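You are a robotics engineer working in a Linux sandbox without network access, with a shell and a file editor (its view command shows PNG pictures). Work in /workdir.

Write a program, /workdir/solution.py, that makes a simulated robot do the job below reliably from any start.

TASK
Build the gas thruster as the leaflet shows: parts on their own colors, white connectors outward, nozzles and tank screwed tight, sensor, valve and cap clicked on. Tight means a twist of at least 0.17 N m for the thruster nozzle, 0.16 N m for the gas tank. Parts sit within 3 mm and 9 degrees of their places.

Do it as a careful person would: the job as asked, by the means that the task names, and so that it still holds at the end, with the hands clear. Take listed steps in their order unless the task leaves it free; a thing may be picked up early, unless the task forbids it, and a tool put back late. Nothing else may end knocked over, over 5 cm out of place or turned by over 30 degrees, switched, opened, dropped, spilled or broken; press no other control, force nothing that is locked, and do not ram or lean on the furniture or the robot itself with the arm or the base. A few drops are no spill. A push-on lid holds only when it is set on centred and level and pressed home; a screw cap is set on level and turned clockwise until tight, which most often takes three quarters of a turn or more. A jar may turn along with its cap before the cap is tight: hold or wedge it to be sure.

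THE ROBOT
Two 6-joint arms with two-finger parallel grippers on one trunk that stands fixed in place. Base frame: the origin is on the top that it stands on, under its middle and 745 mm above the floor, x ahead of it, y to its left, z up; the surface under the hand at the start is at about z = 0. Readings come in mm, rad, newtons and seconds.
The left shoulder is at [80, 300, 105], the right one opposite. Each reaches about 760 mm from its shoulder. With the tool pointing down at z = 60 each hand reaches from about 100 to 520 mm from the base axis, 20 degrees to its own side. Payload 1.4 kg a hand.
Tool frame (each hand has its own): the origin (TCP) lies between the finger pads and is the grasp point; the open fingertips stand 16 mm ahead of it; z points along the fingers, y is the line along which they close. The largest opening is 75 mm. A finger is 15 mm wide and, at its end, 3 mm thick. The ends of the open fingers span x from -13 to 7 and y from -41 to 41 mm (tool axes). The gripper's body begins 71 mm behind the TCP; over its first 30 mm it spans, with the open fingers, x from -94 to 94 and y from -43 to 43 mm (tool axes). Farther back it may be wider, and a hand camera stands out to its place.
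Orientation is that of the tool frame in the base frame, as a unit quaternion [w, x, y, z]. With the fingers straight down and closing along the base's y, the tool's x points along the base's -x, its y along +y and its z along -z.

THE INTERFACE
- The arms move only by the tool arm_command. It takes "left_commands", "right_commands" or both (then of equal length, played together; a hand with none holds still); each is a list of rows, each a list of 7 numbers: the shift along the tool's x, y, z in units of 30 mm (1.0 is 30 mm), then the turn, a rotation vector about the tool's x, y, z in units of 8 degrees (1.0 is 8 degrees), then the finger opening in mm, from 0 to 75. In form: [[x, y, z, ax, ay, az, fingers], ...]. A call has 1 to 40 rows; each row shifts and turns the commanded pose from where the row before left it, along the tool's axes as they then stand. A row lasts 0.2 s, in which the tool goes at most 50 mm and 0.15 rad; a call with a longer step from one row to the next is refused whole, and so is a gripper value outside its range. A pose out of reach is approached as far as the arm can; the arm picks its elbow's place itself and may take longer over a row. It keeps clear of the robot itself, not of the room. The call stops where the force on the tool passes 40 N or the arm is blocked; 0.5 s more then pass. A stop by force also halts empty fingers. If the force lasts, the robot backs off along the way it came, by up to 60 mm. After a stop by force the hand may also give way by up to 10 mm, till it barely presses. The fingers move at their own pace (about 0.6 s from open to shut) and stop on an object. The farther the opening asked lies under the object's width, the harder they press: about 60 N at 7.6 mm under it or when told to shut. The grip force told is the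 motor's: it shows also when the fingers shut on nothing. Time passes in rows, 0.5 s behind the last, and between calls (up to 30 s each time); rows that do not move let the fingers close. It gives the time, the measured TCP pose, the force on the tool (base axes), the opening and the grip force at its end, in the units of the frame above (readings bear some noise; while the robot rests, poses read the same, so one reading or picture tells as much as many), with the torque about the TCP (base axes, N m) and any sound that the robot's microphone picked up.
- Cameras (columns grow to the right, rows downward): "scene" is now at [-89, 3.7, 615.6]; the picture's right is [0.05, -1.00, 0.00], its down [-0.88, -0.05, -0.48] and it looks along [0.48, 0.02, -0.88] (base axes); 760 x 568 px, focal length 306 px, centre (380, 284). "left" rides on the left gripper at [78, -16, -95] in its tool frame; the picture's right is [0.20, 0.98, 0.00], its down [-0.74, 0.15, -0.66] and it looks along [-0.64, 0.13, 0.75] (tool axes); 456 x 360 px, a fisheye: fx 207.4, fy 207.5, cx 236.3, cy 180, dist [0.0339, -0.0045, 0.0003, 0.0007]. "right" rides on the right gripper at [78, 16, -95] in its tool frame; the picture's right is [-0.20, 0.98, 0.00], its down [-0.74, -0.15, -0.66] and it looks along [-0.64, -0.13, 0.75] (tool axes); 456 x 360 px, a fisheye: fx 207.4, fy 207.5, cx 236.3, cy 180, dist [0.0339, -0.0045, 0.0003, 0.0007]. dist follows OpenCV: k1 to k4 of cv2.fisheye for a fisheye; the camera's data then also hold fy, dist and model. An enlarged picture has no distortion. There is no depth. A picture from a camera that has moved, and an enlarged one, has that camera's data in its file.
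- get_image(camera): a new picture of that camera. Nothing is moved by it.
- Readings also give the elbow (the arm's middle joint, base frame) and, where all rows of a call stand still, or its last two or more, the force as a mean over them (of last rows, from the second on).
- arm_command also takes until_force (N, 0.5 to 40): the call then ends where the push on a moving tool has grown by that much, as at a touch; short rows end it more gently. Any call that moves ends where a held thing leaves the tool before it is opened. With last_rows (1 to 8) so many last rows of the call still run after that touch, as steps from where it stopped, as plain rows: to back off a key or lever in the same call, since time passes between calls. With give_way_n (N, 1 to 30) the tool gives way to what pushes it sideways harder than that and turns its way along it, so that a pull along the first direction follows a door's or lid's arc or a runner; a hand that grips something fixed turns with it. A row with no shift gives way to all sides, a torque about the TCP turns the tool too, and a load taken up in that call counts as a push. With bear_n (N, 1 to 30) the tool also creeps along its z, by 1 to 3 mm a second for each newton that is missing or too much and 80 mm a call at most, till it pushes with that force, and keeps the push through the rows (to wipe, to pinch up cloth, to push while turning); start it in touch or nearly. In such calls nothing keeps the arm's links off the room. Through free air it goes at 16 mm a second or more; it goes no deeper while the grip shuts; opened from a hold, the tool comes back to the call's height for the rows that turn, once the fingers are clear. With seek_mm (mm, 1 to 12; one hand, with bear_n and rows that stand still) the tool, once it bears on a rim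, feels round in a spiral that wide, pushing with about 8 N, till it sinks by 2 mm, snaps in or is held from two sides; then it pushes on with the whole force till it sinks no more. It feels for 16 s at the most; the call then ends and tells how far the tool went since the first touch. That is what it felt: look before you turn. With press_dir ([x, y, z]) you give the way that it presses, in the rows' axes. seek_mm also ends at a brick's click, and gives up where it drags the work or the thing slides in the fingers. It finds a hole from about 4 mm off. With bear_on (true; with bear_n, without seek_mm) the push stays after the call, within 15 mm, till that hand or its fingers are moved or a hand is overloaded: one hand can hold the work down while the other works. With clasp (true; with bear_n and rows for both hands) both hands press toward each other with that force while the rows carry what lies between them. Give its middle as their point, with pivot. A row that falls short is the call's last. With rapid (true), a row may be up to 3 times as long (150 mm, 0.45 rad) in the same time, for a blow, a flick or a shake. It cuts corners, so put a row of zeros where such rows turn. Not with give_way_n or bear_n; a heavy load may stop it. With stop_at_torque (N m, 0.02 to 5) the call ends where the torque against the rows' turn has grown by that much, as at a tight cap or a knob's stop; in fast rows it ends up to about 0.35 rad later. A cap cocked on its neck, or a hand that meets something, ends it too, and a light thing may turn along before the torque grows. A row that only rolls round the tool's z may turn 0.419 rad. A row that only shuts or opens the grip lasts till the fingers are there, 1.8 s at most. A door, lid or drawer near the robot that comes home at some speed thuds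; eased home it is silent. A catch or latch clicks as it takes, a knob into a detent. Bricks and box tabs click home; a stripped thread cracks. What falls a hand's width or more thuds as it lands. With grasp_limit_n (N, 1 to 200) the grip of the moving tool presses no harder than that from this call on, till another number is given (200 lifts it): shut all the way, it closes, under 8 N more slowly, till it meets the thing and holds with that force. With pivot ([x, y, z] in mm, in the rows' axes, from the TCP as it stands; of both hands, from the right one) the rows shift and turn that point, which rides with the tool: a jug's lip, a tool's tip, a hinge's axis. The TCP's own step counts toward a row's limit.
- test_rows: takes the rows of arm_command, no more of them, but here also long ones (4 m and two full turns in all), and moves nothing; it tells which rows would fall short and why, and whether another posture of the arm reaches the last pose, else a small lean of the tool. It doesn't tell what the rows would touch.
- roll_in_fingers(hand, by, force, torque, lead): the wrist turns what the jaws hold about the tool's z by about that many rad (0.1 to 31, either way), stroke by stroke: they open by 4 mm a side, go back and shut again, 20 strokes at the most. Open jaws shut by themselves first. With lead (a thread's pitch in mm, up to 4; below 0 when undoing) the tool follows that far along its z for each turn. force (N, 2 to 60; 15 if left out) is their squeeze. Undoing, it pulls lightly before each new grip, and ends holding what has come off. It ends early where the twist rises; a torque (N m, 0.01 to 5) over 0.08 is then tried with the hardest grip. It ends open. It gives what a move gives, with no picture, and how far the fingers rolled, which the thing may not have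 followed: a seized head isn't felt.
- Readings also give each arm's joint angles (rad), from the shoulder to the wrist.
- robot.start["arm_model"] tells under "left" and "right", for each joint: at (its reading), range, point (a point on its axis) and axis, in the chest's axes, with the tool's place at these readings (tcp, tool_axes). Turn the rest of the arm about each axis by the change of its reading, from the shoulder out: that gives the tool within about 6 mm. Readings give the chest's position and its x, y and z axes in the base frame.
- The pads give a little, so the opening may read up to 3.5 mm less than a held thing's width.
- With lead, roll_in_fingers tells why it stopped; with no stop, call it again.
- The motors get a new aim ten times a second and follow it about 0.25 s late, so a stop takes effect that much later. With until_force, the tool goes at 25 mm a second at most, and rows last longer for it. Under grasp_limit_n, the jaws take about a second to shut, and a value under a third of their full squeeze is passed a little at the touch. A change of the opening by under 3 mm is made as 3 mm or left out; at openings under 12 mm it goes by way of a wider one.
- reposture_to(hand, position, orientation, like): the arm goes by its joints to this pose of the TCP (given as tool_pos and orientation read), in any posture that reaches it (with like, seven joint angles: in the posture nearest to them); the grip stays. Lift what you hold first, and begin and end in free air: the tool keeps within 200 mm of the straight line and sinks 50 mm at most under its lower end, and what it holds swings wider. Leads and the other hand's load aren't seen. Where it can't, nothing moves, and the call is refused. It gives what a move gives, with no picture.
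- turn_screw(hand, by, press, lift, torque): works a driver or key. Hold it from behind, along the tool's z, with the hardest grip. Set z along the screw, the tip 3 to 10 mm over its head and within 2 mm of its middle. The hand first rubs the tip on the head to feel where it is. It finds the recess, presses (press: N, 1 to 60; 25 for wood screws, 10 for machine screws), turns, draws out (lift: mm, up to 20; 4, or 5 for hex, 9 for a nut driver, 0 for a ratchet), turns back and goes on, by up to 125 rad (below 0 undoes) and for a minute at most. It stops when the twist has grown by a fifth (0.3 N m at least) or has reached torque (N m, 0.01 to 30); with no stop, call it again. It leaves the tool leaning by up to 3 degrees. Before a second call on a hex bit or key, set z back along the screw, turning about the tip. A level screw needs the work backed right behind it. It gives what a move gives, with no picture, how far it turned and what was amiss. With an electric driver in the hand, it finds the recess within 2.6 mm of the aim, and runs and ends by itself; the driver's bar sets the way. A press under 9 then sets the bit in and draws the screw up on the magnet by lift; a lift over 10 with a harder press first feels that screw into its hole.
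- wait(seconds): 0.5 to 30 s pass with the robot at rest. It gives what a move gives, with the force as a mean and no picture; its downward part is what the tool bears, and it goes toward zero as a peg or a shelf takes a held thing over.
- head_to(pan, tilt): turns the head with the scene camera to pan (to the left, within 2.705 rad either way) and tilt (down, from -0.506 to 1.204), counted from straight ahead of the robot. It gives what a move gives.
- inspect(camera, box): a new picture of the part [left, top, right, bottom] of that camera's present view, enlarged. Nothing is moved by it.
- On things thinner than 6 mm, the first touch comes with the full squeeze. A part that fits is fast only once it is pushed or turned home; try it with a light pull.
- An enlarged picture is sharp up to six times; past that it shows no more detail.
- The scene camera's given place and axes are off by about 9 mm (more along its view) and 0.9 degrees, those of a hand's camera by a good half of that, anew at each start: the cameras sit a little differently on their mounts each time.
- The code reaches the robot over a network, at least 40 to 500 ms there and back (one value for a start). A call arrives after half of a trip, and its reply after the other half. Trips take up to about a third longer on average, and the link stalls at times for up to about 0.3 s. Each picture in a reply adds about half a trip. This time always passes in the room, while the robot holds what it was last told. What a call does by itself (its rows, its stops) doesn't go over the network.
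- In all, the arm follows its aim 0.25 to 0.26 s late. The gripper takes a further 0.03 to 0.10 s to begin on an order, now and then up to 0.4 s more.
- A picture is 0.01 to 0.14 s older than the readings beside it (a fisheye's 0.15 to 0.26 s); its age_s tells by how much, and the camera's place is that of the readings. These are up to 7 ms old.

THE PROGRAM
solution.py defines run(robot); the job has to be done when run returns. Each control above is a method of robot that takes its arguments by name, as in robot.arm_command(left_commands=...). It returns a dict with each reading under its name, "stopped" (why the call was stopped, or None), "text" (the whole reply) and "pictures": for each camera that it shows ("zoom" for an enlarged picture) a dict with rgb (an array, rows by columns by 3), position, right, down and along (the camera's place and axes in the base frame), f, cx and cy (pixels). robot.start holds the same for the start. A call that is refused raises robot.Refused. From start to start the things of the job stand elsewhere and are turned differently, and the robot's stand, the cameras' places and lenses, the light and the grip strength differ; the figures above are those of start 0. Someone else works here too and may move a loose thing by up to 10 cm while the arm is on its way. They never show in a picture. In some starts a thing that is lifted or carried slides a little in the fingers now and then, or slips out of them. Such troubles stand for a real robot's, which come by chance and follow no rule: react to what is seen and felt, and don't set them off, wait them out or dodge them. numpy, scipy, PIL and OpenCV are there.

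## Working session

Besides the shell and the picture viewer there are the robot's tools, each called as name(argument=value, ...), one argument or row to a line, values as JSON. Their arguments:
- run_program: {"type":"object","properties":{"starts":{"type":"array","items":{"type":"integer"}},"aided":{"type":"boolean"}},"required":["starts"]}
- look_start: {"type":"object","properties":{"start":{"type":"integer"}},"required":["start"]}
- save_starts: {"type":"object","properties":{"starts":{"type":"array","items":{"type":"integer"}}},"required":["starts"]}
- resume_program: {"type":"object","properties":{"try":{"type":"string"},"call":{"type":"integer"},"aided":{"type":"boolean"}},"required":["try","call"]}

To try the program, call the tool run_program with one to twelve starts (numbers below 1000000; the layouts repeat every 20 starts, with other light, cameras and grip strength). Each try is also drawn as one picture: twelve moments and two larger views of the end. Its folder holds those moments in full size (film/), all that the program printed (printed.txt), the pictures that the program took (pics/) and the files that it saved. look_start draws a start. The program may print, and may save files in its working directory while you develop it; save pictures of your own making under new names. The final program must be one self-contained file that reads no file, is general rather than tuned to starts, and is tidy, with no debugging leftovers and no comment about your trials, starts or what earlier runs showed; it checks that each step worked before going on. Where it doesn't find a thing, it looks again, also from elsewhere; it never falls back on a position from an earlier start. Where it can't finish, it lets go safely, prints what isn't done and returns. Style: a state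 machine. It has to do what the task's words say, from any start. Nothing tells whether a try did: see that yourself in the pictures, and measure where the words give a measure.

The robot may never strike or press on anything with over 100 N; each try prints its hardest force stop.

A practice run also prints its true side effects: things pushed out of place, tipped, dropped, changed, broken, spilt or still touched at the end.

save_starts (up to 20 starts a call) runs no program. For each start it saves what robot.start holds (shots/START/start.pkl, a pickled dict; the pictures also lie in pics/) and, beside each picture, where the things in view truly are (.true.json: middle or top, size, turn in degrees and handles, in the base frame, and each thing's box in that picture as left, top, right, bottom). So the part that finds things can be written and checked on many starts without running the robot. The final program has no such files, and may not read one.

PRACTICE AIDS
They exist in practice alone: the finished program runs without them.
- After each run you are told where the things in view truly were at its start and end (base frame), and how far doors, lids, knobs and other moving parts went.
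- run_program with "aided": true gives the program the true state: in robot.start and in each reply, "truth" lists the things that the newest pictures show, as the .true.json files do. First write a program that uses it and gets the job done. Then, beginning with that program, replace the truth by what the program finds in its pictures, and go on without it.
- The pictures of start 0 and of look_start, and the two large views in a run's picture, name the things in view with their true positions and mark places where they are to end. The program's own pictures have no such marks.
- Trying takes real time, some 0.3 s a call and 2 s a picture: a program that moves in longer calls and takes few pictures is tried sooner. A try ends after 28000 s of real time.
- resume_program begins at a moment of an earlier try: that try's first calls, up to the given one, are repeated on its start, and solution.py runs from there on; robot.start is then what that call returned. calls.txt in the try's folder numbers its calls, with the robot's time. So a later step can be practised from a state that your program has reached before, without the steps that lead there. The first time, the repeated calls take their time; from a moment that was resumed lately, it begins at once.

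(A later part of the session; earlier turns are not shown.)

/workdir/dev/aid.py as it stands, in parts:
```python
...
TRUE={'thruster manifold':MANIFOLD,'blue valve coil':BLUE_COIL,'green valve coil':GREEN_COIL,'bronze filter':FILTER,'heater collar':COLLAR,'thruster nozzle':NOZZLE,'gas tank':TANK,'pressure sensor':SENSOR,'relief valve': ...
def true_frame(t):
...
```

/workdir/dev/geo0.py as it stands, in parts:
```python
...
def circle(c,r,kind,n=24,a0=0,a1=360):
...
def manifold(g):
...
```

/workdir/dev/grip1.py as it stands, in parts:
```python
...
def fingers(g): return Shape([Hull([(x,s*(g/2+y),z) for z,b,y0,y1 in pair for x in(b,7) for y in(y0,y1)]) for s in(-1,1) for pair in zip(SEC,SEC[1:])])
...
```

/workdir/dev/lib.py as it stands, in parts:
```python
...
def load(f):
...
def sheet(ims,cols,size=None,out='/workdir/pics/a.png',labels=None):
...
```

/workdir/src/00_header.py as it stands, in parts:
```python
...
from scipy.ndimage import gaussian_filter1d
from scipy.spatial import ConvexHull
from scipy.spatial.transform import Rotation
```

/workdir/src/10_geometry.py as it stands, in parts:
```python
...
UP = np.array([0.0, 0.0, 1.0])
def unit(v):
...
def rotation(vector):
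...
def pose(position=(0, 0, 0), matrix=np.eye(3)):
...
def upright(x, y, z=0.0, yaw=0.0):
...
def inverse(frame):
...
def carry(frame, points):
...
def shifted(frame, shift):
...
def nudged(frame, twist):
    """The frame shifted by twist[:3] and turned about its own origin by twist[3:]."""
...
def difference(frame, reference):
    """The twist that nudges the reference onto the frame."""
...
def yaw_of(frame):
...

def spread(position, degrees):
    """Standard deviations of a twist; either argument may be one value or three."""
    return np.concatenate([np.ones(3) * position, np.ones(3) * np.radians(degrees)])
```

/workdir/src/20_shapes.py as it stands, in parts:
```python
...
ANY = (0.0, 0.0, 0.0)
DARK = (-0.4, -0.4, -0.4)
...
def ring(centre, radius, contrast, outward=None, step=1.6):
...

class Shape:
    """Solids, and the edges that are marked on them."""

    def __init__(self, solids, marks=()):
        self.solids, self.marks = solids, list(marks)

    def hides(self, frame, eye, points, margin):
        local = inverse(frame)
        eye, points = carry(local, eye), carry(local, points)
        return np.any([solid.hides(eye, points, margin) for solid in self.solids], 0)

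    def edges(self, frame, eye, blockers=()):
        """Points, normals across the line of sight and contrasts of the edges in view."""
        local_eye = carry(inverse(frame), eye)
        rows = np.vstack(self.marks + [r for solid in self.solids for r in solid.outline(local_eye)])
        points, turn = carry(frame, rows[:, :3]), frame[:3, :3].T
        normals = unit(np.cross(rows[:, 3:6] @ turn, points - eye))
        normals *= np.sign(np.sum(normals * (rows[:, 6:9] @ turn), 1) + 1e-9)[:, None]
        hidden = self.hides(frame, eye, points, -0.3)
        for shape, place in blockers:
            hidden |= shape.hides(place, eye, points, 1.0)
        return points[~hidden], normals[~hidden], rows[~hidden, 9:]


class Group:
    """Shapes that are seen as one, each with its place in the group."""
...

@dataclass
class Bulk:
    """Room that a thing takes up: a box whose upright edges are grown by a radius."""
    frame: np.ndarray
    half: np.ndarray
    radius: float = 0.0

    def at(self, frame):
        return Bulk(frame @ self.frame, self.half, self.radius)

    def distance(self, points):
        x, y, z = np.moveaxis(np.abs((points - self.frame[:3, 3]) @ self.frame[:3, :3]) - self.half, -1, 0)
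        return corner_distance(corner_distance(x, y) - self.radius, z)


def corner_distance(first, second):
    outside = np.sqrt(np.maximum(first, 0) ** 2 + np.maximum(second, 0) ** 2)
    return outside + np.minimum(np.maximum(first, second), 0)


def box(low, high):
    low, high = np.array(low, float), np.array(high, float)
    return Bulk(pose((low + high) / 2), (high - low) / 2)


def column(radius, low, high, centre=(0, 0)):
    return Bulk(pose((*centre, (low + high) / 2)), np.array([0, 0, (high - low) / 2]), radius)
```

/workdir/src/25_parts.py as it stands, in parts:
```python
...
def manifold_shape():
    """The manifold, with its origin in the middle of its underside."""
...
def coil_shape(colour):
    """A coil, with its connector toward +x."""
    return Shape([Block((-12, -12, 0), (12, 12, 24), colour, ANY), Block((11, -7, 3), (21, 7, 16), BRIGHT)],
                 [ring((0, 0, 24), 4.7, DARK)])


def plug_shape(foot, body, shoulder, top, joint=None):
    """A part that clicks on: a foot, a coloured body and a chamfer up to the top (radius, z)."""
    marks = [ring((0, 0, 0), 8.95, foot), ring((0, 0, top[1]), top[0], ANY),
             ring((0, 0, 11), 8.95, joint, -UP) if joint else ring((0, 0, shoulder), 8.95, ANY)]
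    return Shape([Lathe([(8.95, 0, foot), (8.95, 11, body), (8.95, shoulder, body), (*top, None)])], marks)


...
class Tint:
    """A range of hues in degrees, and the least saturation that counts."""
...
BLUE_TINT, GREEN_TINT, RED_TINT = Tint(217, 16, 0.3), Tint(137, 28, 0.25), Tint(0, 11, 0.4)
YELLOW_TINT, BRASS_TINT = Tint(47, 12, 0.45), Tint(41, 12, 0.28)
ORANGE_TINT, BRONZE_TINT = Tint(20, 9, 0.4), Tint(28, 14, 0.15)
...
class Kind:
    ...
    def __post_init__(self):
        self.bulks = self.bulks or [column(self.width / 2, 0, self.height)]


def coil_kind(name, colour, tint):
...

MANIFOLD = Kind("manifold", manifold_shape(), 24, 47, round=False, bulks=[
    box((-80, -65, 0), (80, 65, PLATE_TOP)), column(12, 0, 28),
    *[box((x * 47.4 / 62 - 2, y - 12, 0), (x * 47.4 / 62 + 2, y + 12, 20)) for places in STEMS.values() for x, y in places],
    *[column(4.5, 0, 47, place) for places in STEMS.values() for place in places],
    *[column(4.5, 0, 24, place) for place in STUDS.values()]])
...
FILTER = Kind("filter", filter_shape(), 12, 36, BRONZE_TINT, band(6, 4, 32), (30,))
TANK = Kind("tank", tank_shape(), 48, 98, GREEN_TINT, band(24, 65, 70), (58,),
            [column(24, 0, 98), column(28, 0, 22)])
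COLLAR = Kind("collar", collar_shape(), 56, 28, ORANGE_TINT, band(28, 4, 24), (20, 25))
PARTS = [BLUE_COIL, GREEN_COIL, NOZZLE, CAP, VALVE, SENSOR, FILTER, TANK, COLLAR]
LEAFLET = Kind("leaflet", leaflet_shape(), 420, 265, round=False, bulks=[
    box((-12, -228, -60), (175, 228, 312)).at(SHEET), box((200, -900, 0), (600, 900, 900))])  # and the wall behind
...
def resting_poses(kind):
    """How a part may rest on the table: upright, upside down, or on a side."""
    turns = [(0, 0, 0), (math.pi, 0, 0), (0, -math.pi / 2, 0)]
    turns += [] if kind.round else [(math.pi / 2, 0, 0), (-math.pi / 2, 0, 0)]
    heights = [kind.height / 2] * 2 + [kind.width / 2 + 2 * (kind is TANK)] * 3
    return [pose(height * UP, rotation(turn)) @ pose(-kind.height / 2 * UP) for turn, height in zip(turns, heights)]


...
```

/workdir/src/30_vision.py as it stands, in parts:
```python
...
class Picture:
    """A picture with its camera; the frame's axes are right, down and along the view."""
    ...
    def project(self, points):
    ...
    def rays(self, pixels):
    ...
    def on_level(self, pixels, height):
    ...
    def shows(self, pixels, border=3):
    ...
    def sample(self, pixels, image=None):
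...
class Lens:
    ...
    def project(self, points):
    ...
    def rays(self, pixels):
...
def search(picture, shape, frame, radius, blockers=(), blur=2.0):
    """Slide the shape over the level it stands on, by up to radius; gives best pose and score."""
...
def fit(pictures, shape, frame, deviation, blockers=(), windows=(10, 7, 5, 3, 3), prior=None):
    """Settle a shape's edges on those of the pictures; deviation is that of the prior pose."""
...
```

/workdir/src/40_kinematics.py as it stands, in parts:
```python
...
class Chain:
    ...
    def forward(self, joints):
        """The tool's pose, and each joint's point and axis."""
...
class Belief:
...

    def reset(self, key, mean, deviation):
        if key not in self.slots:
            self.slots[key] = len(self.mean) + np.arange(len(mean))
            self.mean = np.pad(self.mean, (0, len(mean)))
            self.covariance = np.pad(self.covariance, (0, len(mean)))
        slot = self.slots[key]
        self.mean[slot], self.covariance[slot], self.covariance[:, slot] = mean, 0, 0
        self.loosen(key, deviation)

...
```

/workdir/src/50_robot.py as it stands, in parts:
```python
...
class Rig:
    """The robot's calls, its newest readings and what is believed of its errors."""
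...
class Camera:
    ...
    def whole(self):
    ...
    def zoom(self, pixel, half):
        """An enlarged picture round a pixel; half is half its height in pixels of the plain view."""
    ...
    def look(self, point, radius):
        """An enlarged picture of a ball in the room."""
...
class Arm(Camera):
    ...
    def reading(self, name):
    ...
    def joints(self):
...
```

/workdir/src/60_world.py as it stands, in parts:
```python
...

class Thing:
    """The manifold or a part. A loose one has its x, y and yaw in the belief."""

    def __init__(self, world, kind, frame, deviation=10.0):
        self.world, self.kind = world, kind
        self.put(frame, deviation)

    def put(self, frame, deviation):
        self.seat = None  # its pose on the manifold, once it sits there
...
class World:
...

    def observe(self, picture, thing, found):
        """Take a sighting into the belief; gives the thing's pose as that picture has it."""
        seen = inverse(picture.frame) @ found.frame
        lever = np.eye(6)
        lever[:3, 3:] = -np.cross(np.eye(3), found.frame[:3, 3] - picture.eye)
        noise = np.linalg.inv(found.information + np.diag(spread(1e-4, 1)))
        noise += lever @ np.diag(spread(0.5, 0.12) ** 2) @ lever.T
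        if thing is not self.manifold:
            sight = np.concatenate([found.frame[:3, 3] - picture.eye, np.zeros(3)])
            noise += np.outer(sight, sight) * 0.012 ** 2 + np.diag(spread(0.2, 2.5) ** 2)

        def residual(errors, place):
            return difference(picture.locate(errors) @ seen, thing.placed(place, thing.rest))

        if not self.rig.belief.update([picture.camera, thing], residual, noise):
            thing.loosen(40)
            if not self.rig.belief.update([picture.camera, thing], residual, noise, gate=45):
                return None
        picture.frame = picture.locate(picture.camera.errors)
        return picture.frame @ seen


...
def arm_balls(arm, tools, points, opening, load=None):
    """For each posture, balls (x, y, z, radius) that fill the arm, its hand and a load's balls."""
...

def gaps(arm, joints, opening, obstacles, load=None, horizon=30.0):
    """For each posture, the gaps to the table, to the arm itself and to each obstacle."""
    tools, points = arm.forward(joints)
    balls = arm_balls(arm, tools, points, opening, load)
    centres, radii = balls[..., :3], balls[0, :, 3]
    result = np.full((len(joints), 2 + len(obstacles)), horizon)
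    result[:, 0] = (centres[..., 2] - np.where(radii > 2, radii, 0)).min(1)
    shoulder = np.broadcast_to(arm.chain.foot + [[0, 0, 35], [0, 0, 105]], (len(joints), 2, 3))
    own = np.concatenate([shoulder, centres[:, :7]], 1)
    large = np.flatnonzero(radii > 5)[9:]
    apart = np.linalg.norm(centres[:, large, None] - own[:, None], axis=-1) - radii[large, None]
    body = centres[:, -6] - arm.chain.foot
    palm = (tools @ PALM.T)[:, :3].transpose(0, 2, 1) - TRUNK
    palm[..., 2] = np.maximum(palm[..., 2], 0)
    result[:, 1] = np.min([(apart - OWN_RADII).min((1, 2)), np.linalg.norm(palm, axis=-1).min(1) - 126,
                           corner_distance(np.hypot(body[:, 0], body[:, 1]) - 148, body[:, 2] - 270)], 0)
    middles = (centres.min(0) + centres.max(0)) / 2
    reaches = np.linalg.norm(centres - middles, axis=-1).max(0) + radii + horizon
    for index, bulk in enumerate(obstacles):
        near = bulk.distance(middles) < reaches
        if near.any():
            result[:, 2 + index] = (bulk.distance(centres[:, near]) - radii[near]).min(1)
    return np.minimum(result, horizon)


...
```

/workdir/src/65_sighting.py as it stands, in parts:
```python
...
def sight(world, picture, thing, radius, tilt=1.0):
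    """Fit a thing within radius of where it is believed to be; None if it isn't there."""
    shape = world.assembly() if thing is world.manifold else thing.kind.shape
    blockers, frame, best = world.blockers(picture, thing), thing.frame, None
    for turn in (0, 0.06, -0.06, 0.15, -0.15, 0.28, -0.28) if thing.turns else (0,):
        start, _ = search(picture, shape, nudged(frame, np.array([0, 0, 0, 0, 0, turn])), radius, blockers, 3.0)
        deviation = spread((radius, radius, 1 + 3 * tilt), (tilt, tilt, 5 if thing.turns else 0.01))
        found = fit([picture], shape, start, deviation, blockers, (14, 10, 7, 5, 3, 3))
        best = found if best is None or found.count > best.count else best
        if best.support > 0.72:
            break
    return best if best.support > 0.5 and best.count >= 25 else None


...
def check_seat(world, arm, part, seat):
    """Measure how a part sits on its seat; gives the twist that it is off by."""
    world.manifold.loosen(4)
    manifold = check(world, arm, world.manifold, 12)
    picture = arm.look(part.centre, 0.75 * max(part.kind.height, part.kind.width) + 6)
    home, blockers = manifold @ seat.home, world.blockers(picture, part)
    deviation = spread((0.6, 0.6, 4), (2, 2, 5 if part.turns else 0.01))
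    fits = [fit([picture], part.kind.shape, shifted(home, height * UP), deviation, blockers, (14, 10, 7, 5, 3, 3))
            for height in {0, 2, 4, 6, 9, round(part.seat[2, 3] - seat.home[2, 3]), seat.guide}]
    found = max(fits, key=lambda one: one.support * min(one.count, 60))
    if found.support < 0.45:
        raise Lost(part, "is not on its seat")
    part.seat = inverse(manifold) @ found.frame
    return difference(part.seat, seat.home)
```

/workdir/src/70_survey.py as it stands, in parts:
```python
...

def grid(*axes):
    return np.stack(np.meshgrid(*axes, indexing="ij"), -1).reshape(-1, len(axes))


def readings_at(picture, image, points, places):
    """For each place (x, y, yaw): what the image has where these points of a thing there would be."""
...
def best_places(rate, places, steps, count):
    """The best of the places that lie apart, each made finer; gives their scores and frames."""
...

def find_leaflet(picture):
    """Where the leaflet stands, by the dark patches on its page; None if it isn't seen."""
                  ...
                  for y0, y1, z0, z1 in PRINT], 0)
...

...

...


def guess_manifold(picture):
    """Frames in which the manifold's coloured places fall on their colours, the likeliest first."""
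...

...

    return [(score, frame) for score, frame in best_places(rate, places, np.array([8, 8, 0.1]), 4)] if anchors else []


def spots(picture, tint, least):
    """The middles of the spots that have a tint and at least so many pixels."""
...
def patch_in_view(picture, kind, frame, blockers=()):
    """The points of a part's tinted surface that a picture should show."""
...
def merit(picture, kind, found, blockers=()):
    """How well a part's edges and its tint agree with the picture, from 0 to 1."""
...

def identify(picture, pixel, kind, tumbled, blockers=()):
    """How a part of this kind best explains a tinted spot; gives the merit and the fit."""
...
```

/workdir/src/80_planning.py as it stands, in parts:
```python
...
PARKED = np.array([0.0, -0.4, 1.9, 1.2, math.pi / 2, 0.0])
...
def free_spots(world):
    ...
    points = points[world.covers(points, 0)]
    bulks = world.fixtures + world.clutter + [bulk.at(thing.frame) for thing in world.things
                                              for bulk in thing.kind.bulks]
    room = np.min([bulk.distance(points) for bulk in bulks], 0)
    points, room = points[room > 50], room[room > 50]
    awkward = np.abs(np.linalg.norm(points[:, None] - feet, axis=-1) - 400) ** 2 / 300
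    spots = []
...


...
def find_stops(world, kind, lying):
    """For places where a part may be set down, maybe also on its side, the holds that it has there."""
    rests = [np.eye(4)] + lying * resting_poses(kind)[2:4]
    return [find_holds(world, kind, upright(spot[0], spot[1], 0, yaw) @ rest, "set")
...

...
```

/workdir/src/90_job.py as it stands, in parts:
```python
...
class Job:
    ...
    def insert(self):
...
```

```bash
cd /workdir && python3 - <<'EOF'
def sub(path, old, new, count=1):
    s=open(path).read()
    assert old in s, (path, old[:60])
    open(path,'w').write(s.replace(old,new,count))

sub('src/10_geometry.py','''def spread(position''','''def grid(*axes):
    return np.stack(np.meshgrid(*axes, indexing="ij"), -1).reshape(-1, len(axes))


def spread(position''')

sub('src/20_shapes.py','''class Shape:
''','''class Balls:
    """Balls (x, y, z, radius) that only hide what lies behind them."""

    def __init__(self, balls):
        self.centres, self.radii = balls[:, :3], balls[:, 3]

    def hides(self, eye, points, margin):
        along = np.clip(unit(points - eye) @ (self.centres - eye).T, 0, np.linalg.norm(points - eye, axis=1)[:, None])
        return (np.sum((self.centres - eye) ** 2, 1) - along ** 2 < (self.radii + margin) ** 2).any(1)


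class Shape:
''')

p='src/25_parts.py'
sub(p,'''    marks = [ring((0, 0, 0), 8.95, foot), ring((0, 0, top[1]), top[0], ANY),
''','''    marks = [ring((0, 0, 0), 8.95, foot), ring((0, 0, 0), 4.8, DARK), ring((0, 0, top[1]), top[0], ANY),
''')
sub(p,'''[ring((0, 0, 24), 4.7, DARK)])''','''[ring((0, 0, z), 4.7, DARK) for z in (0, 24)])''')
sub(p,'''YELLOW_TINT, BRASS_TINT = Tint(47, 12, 0.45)''','''YELLOW_TINT, BRASS_TINT = Tint(50, 14, 0.33)''')
sub(p,'''        self.bulks = self.bulks or [column(self.width / 2, 0, self.height)]
''','''        self.bulks = self.bulks or [column(self.width / 2, 0, self.height)]
        self.size = max(self.width, self.height)
''')
sub(p,'''MANIFOLD = Kind("manifold", manifold_shape(), 24, 47,''','''MANIFOLD = Kind("manifold", manifold_shape(), 160, 47,''')
sub(p,'''    """How a part may rest on the table: upright, upside down, or on a side."""
    turns = [(0, 0, 0), (math.pi, 0, 0), (0, -math.pi / 2, 0)]
    turns += [] if kind.round else [(math.pi / 2, 0, 0), (-math.pi / 2, 0, 0)]
    heights = [kind.height / 2] * 2 + [kind.width / 2 + 2 * (kind is TANK)] * 3
    return [pose(height * UP, rotation(turn)) @ pose(-kind.height / 2 * UP) for turn, height in zip(turns, heights)]
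''','''    """How a part may rest on the table: upright, on a side, or upside down if that differs."""
    turns = [(0, 0, 0), (0, -math.pi / 2, 0)]
    turns += [] if kind.round else [(math.pi / 2, 0, 0), (-math.pi / 2, 0, 0)]
    turns += [] if kind in (FILTER, TANK, COLLAR) else [(math.pi, 0, 0)]
    poses = [pose(matrix=rotation(turn)) @ pose(-kind.height / 2 * UP) for turn in turns]
    return [shifted(frame, (kind.height if abs(frame[2, 2]) > 0.7 else kind.width + 4 * (kind is TANK)) / 2 * UP)
            for frame in poses]
''')
sub('src/80_planning.py','resting_poses(kind)[2:4]','resting_poses(kind)[1:2 if kind.round else 3]')

p='src/60_world.py'
s=open(p).read()
a=s.index('class Thing:'); b=s.index('    def observe(')
s=s[:a]+'''CELLS = grid(np.arange(-150, 900, 15), np.arange(-960, 961, 15), [0.0])  # of the table


class Thing:
    """The manifold, the leaflet or a part. A loose one has its x, y and yaw in the belief."""

    def __init__(self, world, kind, frame, deviation=40.0, merit=1.0):
        self.world, self.kind, self.merit = world, kind, merit
        self.put(frame, deviation)

    def put(self, frame, deviation):
        self.seat = None  # its pose on the manifold, once it sits there
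        self.screwed = 0.0  # how far it has been turned down its thread
        level = frame[:3, 0] if abs(frame[2, 0]) < 0.7 else np.cross(frame[:3, 1], UP)
        place = [frame[0, 3], frame[1, 3], math.atan2(level[1], level[0])]
        self.rest = inverse(self.placed(place, np.eye(4))) @ frame
        self.world.rig.belief.reset(self, place, self.deviation(deviation))

    @property
    def turns(self):
        """Whether it looks different when it is turned on the spot."""
        return not self.kind.round or (self.seat is None and abs(self.rest[2, 2]) < 0.7)

    def deviation(self, distance):
        return [distance, distance, distance / 40 if self.turns else 1e-6]

    def loosen(self, distance):
        self.world.rig.belief.loosen(self, self.deviation(distance))

    @property
    def doubt(self):
        """How far from where it is believed to be it is looked for."""
        return float(np.clip(6 + 2.5 * self.world.rig.belief.deviation(self)[:2].max(), 12, 30))

    def placed(self, place, rest):
        return upright(place[0], place[1], 0, place[2]) @ rest

    @property
    def holder(self):
        return next((arm for arm in self.world.rig.arms if arm.load is self), None)

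    @property
    def frame(self):
        if self.holder:
            return self.holder.tool @ self.holder.grip
        if self.seat is not None:
            return self.world.manifold.frame @ self.seat
        return self.placed(self.world.rig.belief[self], self.rest)

    @property
    def centre(self):
        return carry(self.frame, (0, 0, min(self.kind.height, 30 + self.kind.height / 4) / 2))


class World:
    """What is known of the things on the table."""

    def __init__(self, rig):
        self.rig, self.manifold, self.leaflet, self.parts = rig, None, None, []
        self.fixtures = [column(48, 0, 40, (-90, 0)), column(30, 0, 700, (-90, 0))]  # the head's pole
        self.bare = np.zeros(len(CELLS), bool)  # the cells in which nothing was seen
        self.seen = []  # points where parts have stood
        self.tumbled = set()  # kinds of which a part may have fallen over
        self.misses = []  # points where a part was not when the hand came for it
        self.snags = []  # poses of the tool with which something went wrong

    @property
    def things(self):
        return [thing for thing in (self.manifold, self.leaflet) if thing] + self.parts

    @property
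    def loose_parts(self):
        return [part for part in self.parts if part.seat is None]

    def covers(self, points, margin):
        """Which points lie over the stretch of table between the arms and the kit, or within margin."""
        corners = [arm.chain.foot for arm in self.rig.arms] + self.seen + [thing.centre for thing in self.things]
        planes = ConvexHull(np.array(corners)[:, :2]).equations
        return (points[:, :2] @ planes[:, :2].T + planes[:, 2]).max(1) < margin

    def assembly(self):
        """The manifold with all that sits on it."""
        return Group([(MANIFOLD.shape, np.eye(4))]
                     + [(part.kind.shape, part.seat) for part in self.parts if part.seat is not None])

    def blockers(self, camera, point=None, size=0.0, ignoring=()):
        """What may hide something of that size at a point from a camera; with no point, anything."""
        eye, found = camera.view[:3, 3], []
        for thing in self.things:
            off = thing.centre - eye
            if point is not None:
                off = off - (point - eye) * np.clip(off @ (point - eye) / np.sum((point - eye) ** 2), 0, 1)
            if thing not in ignoring and (point is None or np.linalg.norm(off) < 0.8 * (size + thing.kind.size) + 15):
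                found.append((thing.kind.shape, thing.frame))
        for arm in self.rig.arms:
            found += arm.blockers() if arm is camera else [(Shape([Balls(limb_balls(arm))]), np.eye(4))]
        return found

    def blockers_of(self, camera, thing):
        together = [part for part in self.parts if part.seat is not None] if thing is self.manifold else []
        return self.blockers(camera, thing.centre, thing.kind.size, [thing, *together])

    def bulks(self, ignoring=()):
        return self.fixtures + [bulk.at(thing.frame) for thing in self.things for bulk in thing.kind.bulks
                                if thing not in ignoring and not thing.holder]

    def obstacles(self, arm, ignoring=()):
        bulks = self.bulks(ignoring)
        for other in self.rig.arms:
            if other is not arm:
                balls = arm_balls(other, *other.forward(other.joints[None]), other.opening)[0]
                bulks += [column(r + 20, z - r - 20, z + r + 20, (x, y)) for x, y, z, r in balls if r > 17]
                bulks.append(column(65, 0, 150, other.chain.foot[:2]))
        return bulks

'''+s[b:]
s=s.replace('''def gaps(arm''','''def limb_balls(arm):
    """Balls that fill an arm as it stands, from its foot to its fingers."""
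    tools, points = arm.forward(arm.joints[None])
    corners = [arm.chain.foot + 30 * UP, *points[0, 1:5]]
    links = [(*centre, radius) for first, last, radius in zip(corners, corners[1:], (45, 42, 48, 42))
             for centre in np.linspace(first, last, 8)]
    return np.vstack([links, arm_balls(arm, tools, points, arm.reading("finger_gap"))[0] + (0, 0, 0, 4)])


def gaps(arm''')
open(p,'w').write(s)

sub('src/40_kinematics.py','''    def reset(self''','''    def deviation(self, key):
        return np.sqrt(self.covariance.diagonal()[self.slots[key]])

    def reset(self''')

p='src/70_survey.py'
s=open(p).read()
s=s.replace('''def grid(*axes):
    return np.stack(np.meshgrid(*axes, indexing="ij"), -1).reshape(-1, len(axes))


''','')
a=s.index('def identify(')
s=s[:a]+'''@dataclass
class Sighting:
    kind: Kind
    frame: np.ndarray  # resting on the table
    found: Fit
    merit: float


def identify(picture, pixel, kind, rests, blockers):
    """How a part of this kind, resting in one of these ways, best explains a tinted spot."""
    starts = []
    for rest in rests:
        turns = not kind.round or abs(rest[2, 2]) < 0.7
        for yaw in np.arange(16 if turns else 1) * math.tau / 16:
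            frame = upright(*picture.on_level(pixel, 10)[:2], 0, yaw) @ rest
            middle = patch_in_view(picture, kind, frame).mean(0)
            frame = shifted(frame, picture.on_level(pixel, middle[2]) - middle)
            starts.append((*search(picture, kind.shape, frame, 3 + kind.width / 4, blockers), turns))
    sightings = []
    for frame, _, turns in sorted(starts, key=lambda start: -start[1])[:2 + 2 * len(rests)]:
        found = fit([picture], kind.shape, frame, spread(10, (0.5, 0.5, 10 if turns else 0.01)), blockers, (6, 4, 3, 3))
        frame = nudged(frame, difference(found.frame, frame) * (0, 0, 0, 0, 0, 1))
        sightings.append(Sighting(kind, frame, found, merit(picture, kind, found, blockers) - 0.04 * (frame[2, 2] < 0.7)))
    return max(sightings, key=lambda sighting: sighting.merit)


def examine(world, picture):
    """Take note of the loose parts that an enlarged picture shows."""
    fixed = [(thing.kind.shape, thing.frame) for thing in world.things if thing not in world.loose_parts]
    arms = world.blockers(picture.camera, ignoring=world.things)
    sightings = []
    for kind in PARTS:
        rests = resting_poses(kind)[:None if kind in world.tumbled else 1]
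        for pixel in spots(picture, kind.tint, 25):
            point = picture.on_level(pixel, 8)[None]
            if picture.shows(pixel, 20) and within_range(world, point)[0] \\
                    and not any(shape.hides(frame, picture.eye, point, 1.0)[0] for shape, frame in fixed):
                sightings.append(identify(picture, pixel, kind, rests, fixed + arms))
    for sighting in sorted(sightings, key=lambda one: -one.merit):
        admit(world, picture, sighting)


def admit(world, picture, sighting):
    """Count a sighting as a part, unless it is poor or something better is known in its place."""
    centre = carry(sighting.frame, (0, 0, min(sighting.kind.height, 30 + sighting.kind.height / 4) / 2))
    worth = sighting.merit - 0.15 * sum(np.linalg.norm(centre - miss) < 20 for miss in world.misses)
    rivals = [part for part in world.loose_parts
              if np.linalg.norm((part.centre - centre)[:2]) < 3 + (part.kind.width + sighting.kind.width) / 2]
    if worth < 0.42 or any(rival.merit >= worth for rival in rivals):
        return
    part = Thing(world, sighting.kind, sighting.frame, merit=worth)
    if world.observe(picture, part, sighting.found) is not None:
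        world.parts = [other for other in world.parts if other not in rivals] + [part]
        world.seen.append(part.centre)


def within_range(world, points):
    """Which points of the table may hold parts: near the manifold, in reach, and before the wall."""
    reach = np.min([np.linalg.norm(points - arm.chain.foot, axis=1) for arm in world.rig.arms], 0)
    wall = LEAFLET.bulks[-1].at(world.leaflet.frame)
    return (np.linalg.norm(points - world.manifold.centre, axis=1) < 640) & (reach < 800) & (wall.distance(points) > 0)


def note_bare(world, picture, cells):
    """Mark which of these cells show nothing but table."""
    light = np.log(picture.blurred(1.5) + 30)
    slope = np.hypot(*(np.abs(cv2.Sobel(light, cv2.CV_32F, *order)).max(-1) for order in ((1, 0), (0, 1))))
    busy = cv2.dilate(np.float32(slope > 0.3), np.ones((25, 25)))
    world.bare[cells] = picture.sample(picture.project(CELLS[cells]), busy)[:, 0] < 0.5


def sweep(world, camera, unseen, focus):
    """Examine what a camera sees of the unseen cells, from the focus outward; yields after each picture."""
    view = camera.view
    pixels = [camera.lens.project(carry(inverse(view), CELLS + z * UP)) for z in (0, 40)]
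    half = TILE * camera.limits[1] * camera.aspect
    centres = grid(*[np.linspace(side, limit - side, 13) for side, limit in zip(half, camera.limits)])
    holds = np.all([np.all(np.abs(level - centres[:, None]) < half - 9, -1) for level in pixels], 0)
    todo = unseen & holds.any(0)
    for (shape, frame), z in itertools.product(world.blockers(camera), (0, 30)):
        todo[todo] = ~shape.hides(frame, view[:3, 3], CELLS[todo] + z * UP, 10.0)
    order = np.argsort(np.linalg.norm(CELLS - focus, axis=1))
    while todo.any():
        first = order[np.argmax(todo[order])]
        tile = np.argmax(holds[:, first] * (holds & todo).sum(1))
        cells = holds[tile] & todo
        todo &= ~cells
        if cells.sum() >= 10:
            picture = camera.zoom(centres[tile], half[1])
            examine(world, picture)
            note_bare(world, picture, cells)
            unseen &= ~cells
            yield


TILE = 1 / 8  # half the height of an enlarged picture, as a share of the plain view


def find_manifold(world):
    """Look for the manifold with the head; tells whether it is found."""
    head, known = world.rig.head, world.manifold and world.manifold.frame
    guesses = guess_manifold(head.whole())
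    for frame in ([] if known is None else [known]) + guesses:
        if world.manifold is None:
            world.manifold = Thing(world, MANIFOLD, frame)
        world.manifold.put(frame, 40)
        picture = head.look(world.manifold.centre, 135)
        found = sight(world, picture, world.manifold, 20, 2)
        if found and world.observe(picture, world.manifold, found) is not None:
            return True
    if known is None:
        world.manifold = None
    else:
        world.manifold.put(known, 10)
    return False


def find_leaflet(world):
    """Look for the leaflet with the head; tells whether it is found."""
    picture = world.rig.head.whole()
    found = guess_leaflet(picture)
    if found:
        world.leaflet = Thing(world, LEAFLET, upright(*found.frame[:2, 3], 0, yaw_of(found.frame)))
        world.observe(picture, world.leaflet, found)
    return bool(found)
'''
s=s.replace('def find_leaflet(picture):','def guess_leaflet(picture):')
s=s.replace('''    return [(score, frame) for score, frame in best_places(rate, places, np.array([8, 8, 0.1]), 4)] if anchors else []''','''    return [frame for _, frame in best_places(rate, places, np.array([8, 8, 0.1]), 4)] if anchors else []''')
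open(p,'w').write(s)

p='src/65_sighting.py'
sub(p,'world.blockers(picture, thing), thing.frame','world.blockers_of(picture.camera, thing), thing.frame')
sub(p,'world.blockers(picture, part)','world.blockers_of(arm, part)')
p='src/80_planning.py'
sub(p,'''    bulks = world.fixtures + world.clutter + [bulk.at(thing.frame) for thing in world.things
                                              for bulk in thing.kind.bulks]
    room = np.min([bulk.distance(points) for bulk in bulks], 0)
    points, room = points[room > 50], room[room > 50]
''','''    room = np.min([bulk.distance(points) for bulk in world.bulks()], 0)
    room = np.minimum(room, cKDTree(CELLS[~world.bare]).query(points)[0] + 15)
    points, room = points[room > 50], room[room > 50]
''')
sub('src/00_header.py','import ConvexHull','import ConvexHull, cKDTree')
EOF
cat > dev/s4.py <<'EOF'
exec(open('/workdir/dev/lib.py').read()); exec(open('/workdir/dev/aid.py').read())
import time
def set_offline(a,q):
    T=a.chain.forward(q)[0]; x,y,z,ww=Rotation.from_matrix(T[:3,:3]).as_quat()
    a.rig.readings={**a.rig.readings,a.name+'_tool_pos':T[:3,3],a.name+'_orientation':[ww,x,y,z],a.name+'_joint angles':np.insert(q,2,0)}
class Fake:
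    """Replays recorded tiles as a mosaic."""
    class Refused(Exception): pass
    def __init__(s,R): s.R=R; s.start=R['start']; s.n=0
    def use(s,v):
        s.v=s.R['views'][v]; W=s.v['whole']['pictures']['scene']; s.big=cv2.resize(np.uint8(W['rgb']),None,fx=4,fy=4,interpolation=cv2.INTER_CUBIC)
        for t in s.v['tiles']:
            z=t['pictures']['zoom']; x=int(round(W['cx']*4-z['cx'])); y=int(round(W['cy']*4-z['cy'])); s.big[y:y+568,x:x+760]=z['rgb']
    def get_image(s,camera): return s.v['whole']
    def inspect(s,camera,box):
        s.n+=1; W=s.v['whole']['pictures']['scene']; k=760/(box[2]-box[0]); h=int(round((box[3]-box[1])*k))
        im=cv2.resize(s.big[box[1]*4:box[3]*4,box[0]*4:box[2]*4],(760,h),interpolation=cv2.INTER_CUBIC)
        return {'pictures':{'zoom':{**W,'rgb':im,'f':W['f']*k,'cx':(W['cx']-box[0])*k,'cy':(W['cy']-box[1])*k}}}
ims=[]
for d in sorted(glob.glob('runs/022_*'))[int(sys.argv[1])::2]:
    R=pickle.load(open(d+'/rec.pkl','rb')); F=Fake(R); w=World(Rig(F)); t0=time.time()
    T=[t for t in {(t['name'],tuple(t['centre'])):t for t in R['start']['truth']+[t for v in R['views'] for t in v['whole']['truth']]}.values() if t['name'] in TRUE]
    M=true_frame([t for t in T if t['name']=='thruster manifold'][0]); side=w.rig.arms[0 if M[1,3]>0 else 1]; ns=[]
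    for v,sw in enumerate((0,1.5)):
        F.use(v)
        for a in w.rig.arms:
            q=PARKED.copy(); q[0]=np.sign(a.chain.foot[1])*a.chain.axes[0,2]*(sw if a is side else 0); set_offline(a,q)
        if not w.leaflet: find_leaflet(w)
        if not w.manifold:
            if not find_manifold(w): print('no manifold',v); continue
            unseen=within_range(w,CELLS)
        n=F.n
        for _ in sweep(w,w.rig.head,unseen,w.manifold.centre): pass
        ns.append(F.n-n)
        if v==0:
            p=w.rig.head.whole(); im=np.uint8(p.rgb).copy(); u=p.project(CELLS); rng=within_range(w,CELLS)
            for i in np.flatnonzero(rng&p.shows(u)): cv2.circle(im,tuple(np.int32(u[i])),1,(255,0,0) if unseen[i] else (0,255,0) if w.bare[i] else (255,255,0),-1)
            ims.append(im)
    C=M@inverse(w.manifold.frame)
    err=[]; left=list(w.parts)
    for t in T:
        k=TRUE[t['name']]
        if k is MANIFOLD: continue
        c=min([p for p in left if p.kind is k],key=lambda p:np.linalg.norm((C@p.frame-true_frame(t))[:2,3]),default=None)
        e=c and difference(C@c.frame,true_frame(t))
        if c is None or np.linalg.norm(e[:2])>35: print('   MISSED',t['name'],t['centre']); continue
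        left.remove(c); err.append((np.linalg.norm(e[:2]),0 if k.round else abs(np.degrees(e[5])),c.merit))
    err=np.array(err); print(d[-2:],'tiles',ns,'%.0fs'%(time.time()-t0),'man',np.linalg.norm((M-w.manifold.frame)[:2,3]).round(),'maxerr',err.max(0)[:2],'merits',np.sort(err[:,2])[:3],'EXTRA',[(p.kind.name,p.centre.round(),round(p.merit,2)) for p in left],flush=True)
sheet(ims,3,660,out='/workdir/pics/a%s.png'%sys.argv[1])
EOF
export OMP_NUM_THREADS=1 OPENBLAS_NUM_THREADS=1; (python3 dev/s4.py 0 > /tmp/a0 2>&1 & python3 dev/s4.py 1 >/tmp/a1 2>&1; wait; cat /tmp/a0 /tmp/a1)
```

```text
   MISSED thruster nozzle [380.0, 585.0, 17.0]
22 tiles [17, 4] 10s man 2.0 maxerr [2.76 0.8 ] merits [0.68 0.69 0.7 ] EXTRA []
25 tiles [13, 4] 14s man 5.0 maxerr [4.32 0.86] merits [0.69 0.7  0.74] EXTRA []
30 tiles [17, 5] 14s man 8.0 maxerr [1.53 0.68] merits [0.48 0.66 0.73] EXTRA []
32 tiles [21, 4] 9s man 11.0 maxerr [4.24 0.76] merits [0.68 0.73 0.75] EXTRA []
35 tiles [16, 3] 16s man 13.0 maxerr [2.42 0.52] merits [0.6  0.67 0.71] EXTRA []
38 tiles [11, 4] 7s man 20.0 maxerr [3.48 1.41] merits [0.67 0.71 0.75] EXTRA []
   MISSED green valve coil [447.0, -635.0, 12.0]
   MISSED green valve coil [298.0, -550.0, 12.0]
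   MISSED thruster nozzle [291.0, -608.0, 17.0]
   MISSED thruster nozzle [392.0, -618.0, 17.0]
23 tiles [13, 4] 5s man 5.0 maxerr [4.13 0.95] merits [0.44 0.69 0.73] EXTRA []
   MISSED relief valve [143.0, 393.0, 14.0]
26 tiles [15, 4] 8s man 8.0 maxerr [3.08 1.02] merits [0.54 0.64 0.73] EXTRA []
   MISSED thruster nozzle [309.0, -422.0, 17.0]
31 tiles [14, 4] 11s man 7.0 maxerr [2.22 1.09] merits [0.61 0.66 0.67] EXTRA []
33 tiles [12, 6] 14s man 6.0 maxerr [2.27 0.34] merits [0.7  0.71 0.72] EXTRA []
36 tiles [13, 3] 11s man 1.0 maxerr [4.88 1.28] merits [0.67 0.69 0.71] EXTRA []
39 tiles [17, 5] 13s man 3.0 maxerr [3.86 0.44] merits [0.52 0.56 0.7 ] EXTRA []
```

View /workdir/pics/a1.png

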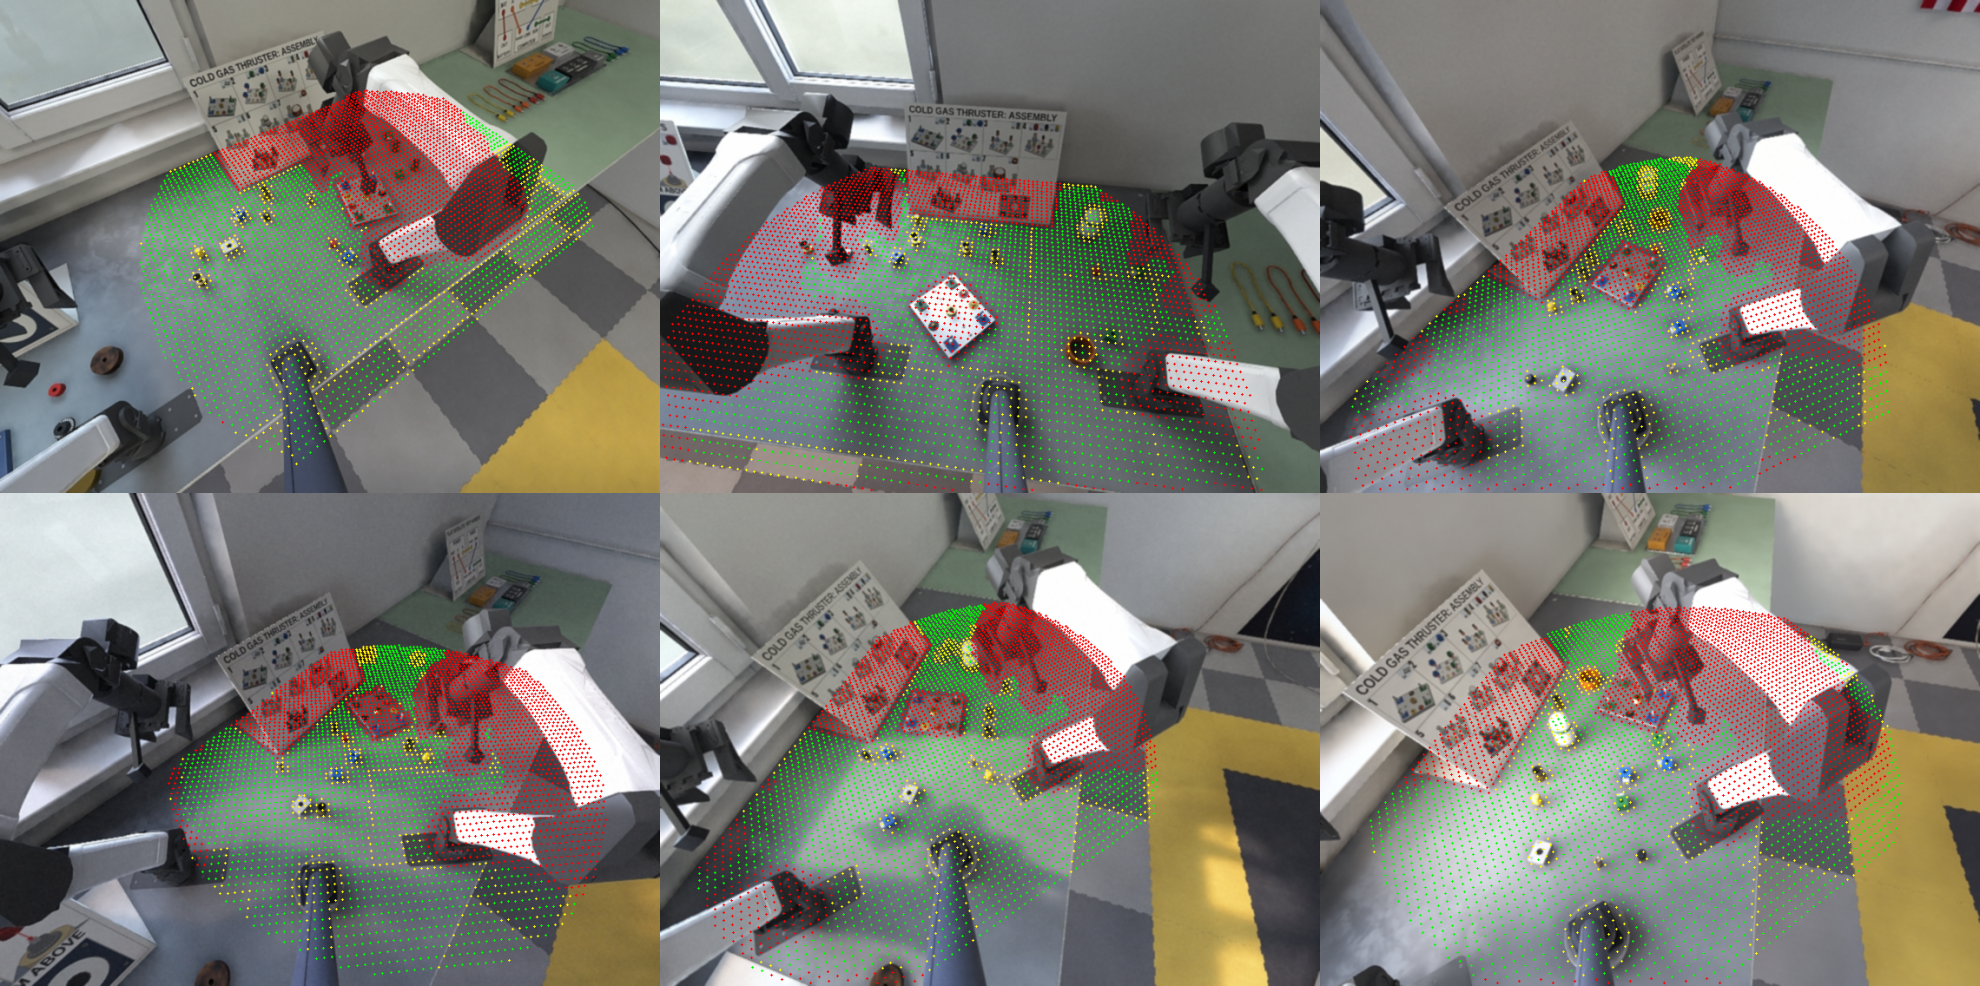

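```bash
cd /workdir && cat > dev/s5.py <<'EOF'
exec(open('/workdir/dev/s4.py').read().split('ims=[]')[0])
ims=[]
for k,v in (('23',0),('23',1),('26',0),('26',1),('22',-1),('31',-1)):
    R=pickle.load(open(f'runs/022_start{k}/rec.pkl','rb')); F=Fake(R); w=World(Rig(F))
    M=true_frame([t for t in R['start']['truth'] if t['name']=='thruster manifold'][0]); side=w.rig.arms[0 if M[1,3]>0 else 1]
    if v>=0:
        F.use(v)
        for a in w.rig.arms:
            q=PARKED.copy(); q[0]=np.sign(a.chain.foot[1])*a.chain.axes[0,2]*((0,1.5)[v] if a is side else 0); set_offline(a,q)
        p=w.rig.head.whole()
    else: p=Picture(R['start']['pictures']['scene'])
    im=np.uint8(p.rgb).copy(); u=grid(np.arange(760),np.arange(568)).astype(float); P=p.eye+p.rays(u)*2000
    m=np.any([Balls(limb_balls(a)).hides(p.eye,P,0) for a in w.rig.arms],0).reshape(760,568).T.astype(np.uint8)
    cv2.drawContours(im,cv2.findContours(m.copy(),cv2.RETR_LIST,1)[0],-1,(255,0,0),1)
    for a in w.rig.arms:
        for q in p.project(a.forward(a.joints)[1]): cv2.circle(im,tuple(np.int32(q)),3,(0,255,0),-1)
    ims.append(im)
sheet(ims,3,660)
EOF
python3 dev/s5.py
```

```text
(no output)
```

View /workdir/pics/a.png

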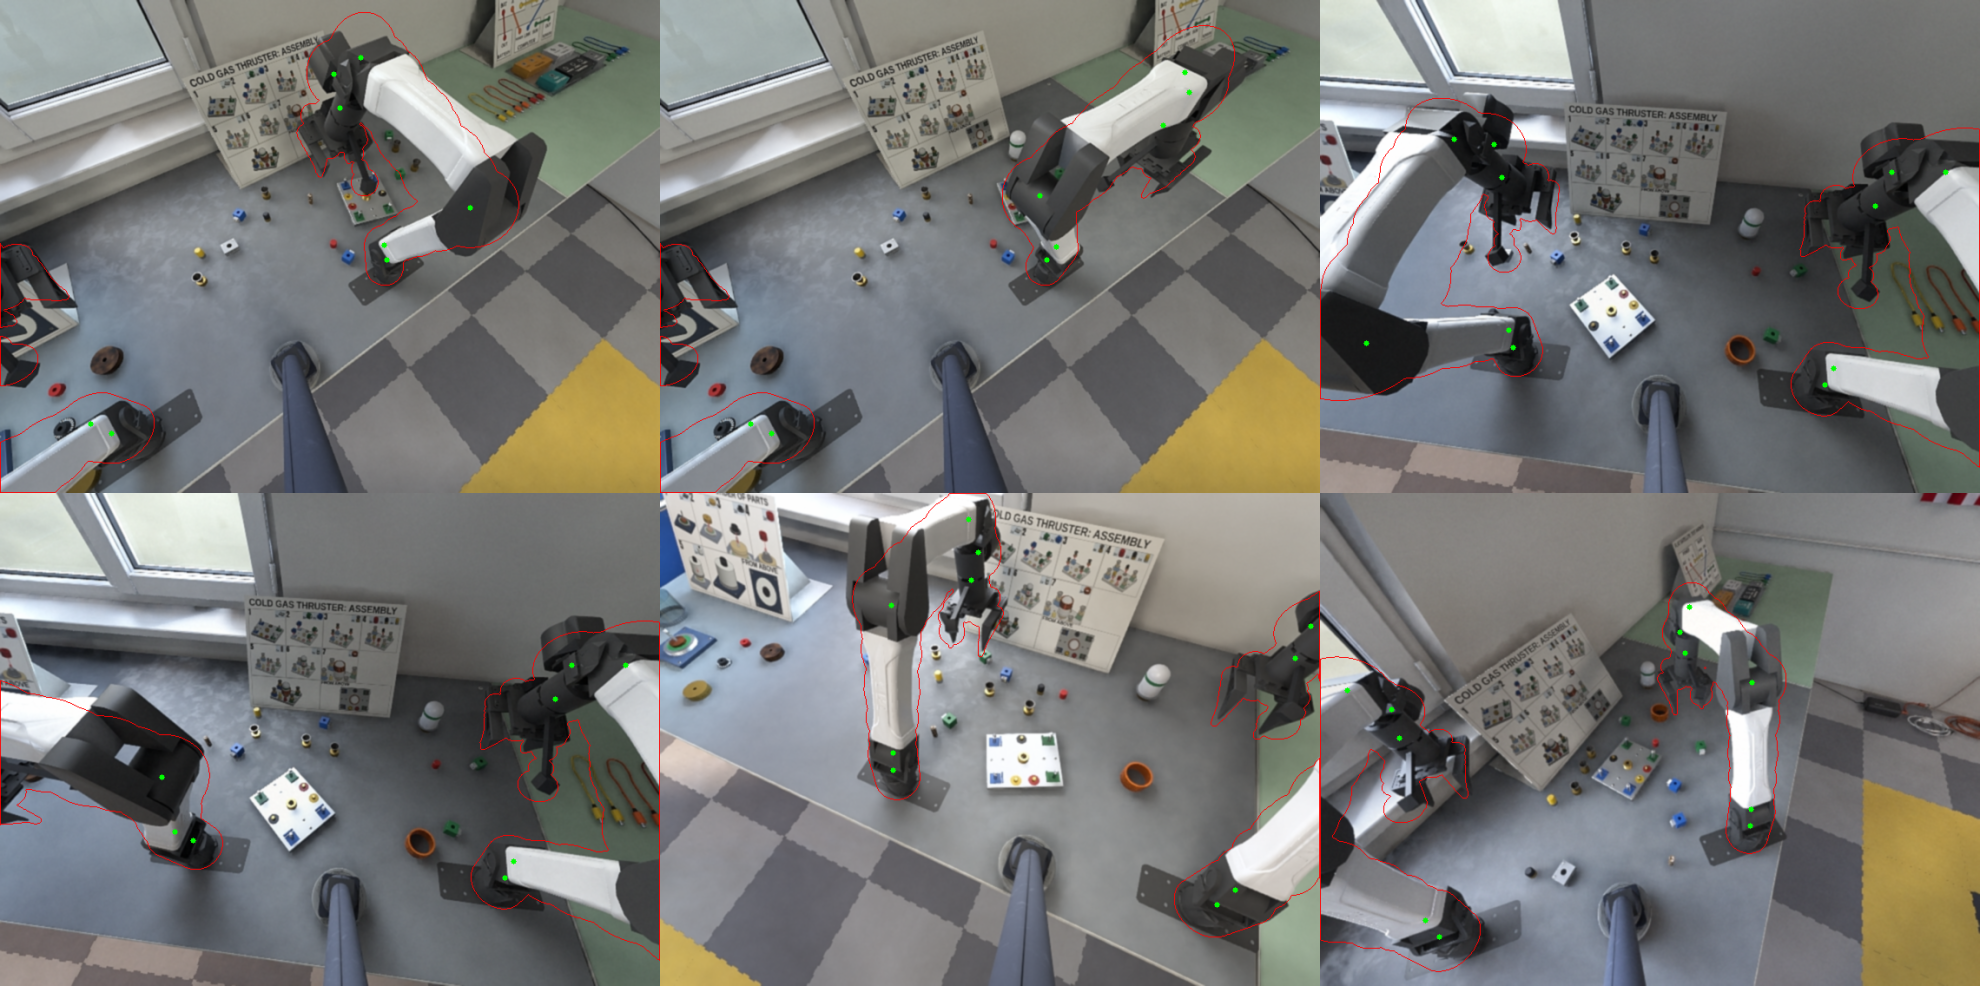

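```bash
cd /workdir && python3 - <<'EOF'
def sub(path, old, new, count=1):
    s=open(path).read()
    assert old in s, (path, old[:60])
    open(path,'w').write(s.replace(old,new,count))
sub('src/60_world.py','''    corners = [arm.chain.foot + 30 * UP, *points[0, 1:5]]
    links = [(*centre, radius) for first, last, radius in zip(corners, corners[1:], (45, 42, 48, 42))
             for centre in np.linspace(first, last, 8)]
    return np.vstack([links, arm_balls(arm, tools, points, arm.reading("finger_gap"))[0] + (0, 0, 0, 4)])
''','''    shoulder, elbow, *wrist = points[0, 1:]
    along = unit(wrist[0] - elbow)
    crook = elbow + 14 * along + 58 * unit(np.cross(along, np.cross(elbow - shoulder, along)))
    corners = np.column_stack([[arm.chain.foot + 30 * UP, shoulder, elbow, crook, *wrist],
                               (38, 32, 40, 38, 30, 42, 36)])
    links = [np.linspace(first, last, 10) for first, last in zip(corners, corners[1:])]
    return np.vstack([*links, arm_balls(arm, tools, points, arm.reading("finger_gap"))[0, 9:]])
''')
EOF
python3 dev/s5.py; export OMP_NUM_THREADS=1 OPENBLAS_NUM_THREADS=1; (python3 dev/s4.py 0 > /tmp/a0 2>&1 & python3 dev/s4.py 1 >/tmp/a1 2>&1; wait; cat /tmp/a0 /tmp/a1)
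```

```text
22 tiles [19, 4] 10s man 2.0 maxerr [3.15 0.8 ] merits [0.68 0.69 0.7 ] EXTRA []
25 tiles [14, 5] 16s man 5.0 maxerr [ 4.35 94.52] merits [0.69 0.72 0.74] EXTRA []
30 tiles [18, 5] 12s man 8.0 maxerr [1.53 0.68] merits [0.48 0.66 0.73] EXTRA []
32 tiles [23, 4] 10s man 11.0 maxerr [4.24 0.76] merits [0.68 0.73 0.75] EXTRA []
35 tiles [15, 3] 14s man 13.0 maxerr [2.51 0.52] merits [0.6  0.67 0.71] EXTRA [('blue coil', array([ -22., -729.,   12.]), np.float64(0.56))]
38 tiles [12, 3] 9s man 19.0 maxerr [3.61 1.21] merits [0.67 0.71 0.75] EXTRA []
23 tiles [13, 4] 7s man 5.0 maxerr [4.14 0.99] merits [0.69 0.73 0.75] EXTRA []
   MISSED relief valve [143.0, 393.0, 14.0]
26 tiles [16, 4] 8s man 8.0 maxerr [3.25 1.  ] merits [0.55 0.64 0.73] EXTRA []
   MISSED thruster nozzle [309.0, -422.0, 17.0]
31 tiles [14, 4] 11s man 7.0 maxerr [2.22 1.09] merits [0.61 0.66 0.67] EXTRA []
33 tiles [13, 4] 12s man 6.0 maxerr [2.35 0.38] merits [0.7  0.71 0.73] EXTRA []
36 tiles [14, 3] 10s man 1.0 maxerr [4.63 1.27] merits [0.67 0.68 0.7 ] EXTRA []
39 tiles [15, 5] 12s man 3.0 maxerr [3.94 0.45] merits [0.52 0.56 0.7 ] EXTRA []
```

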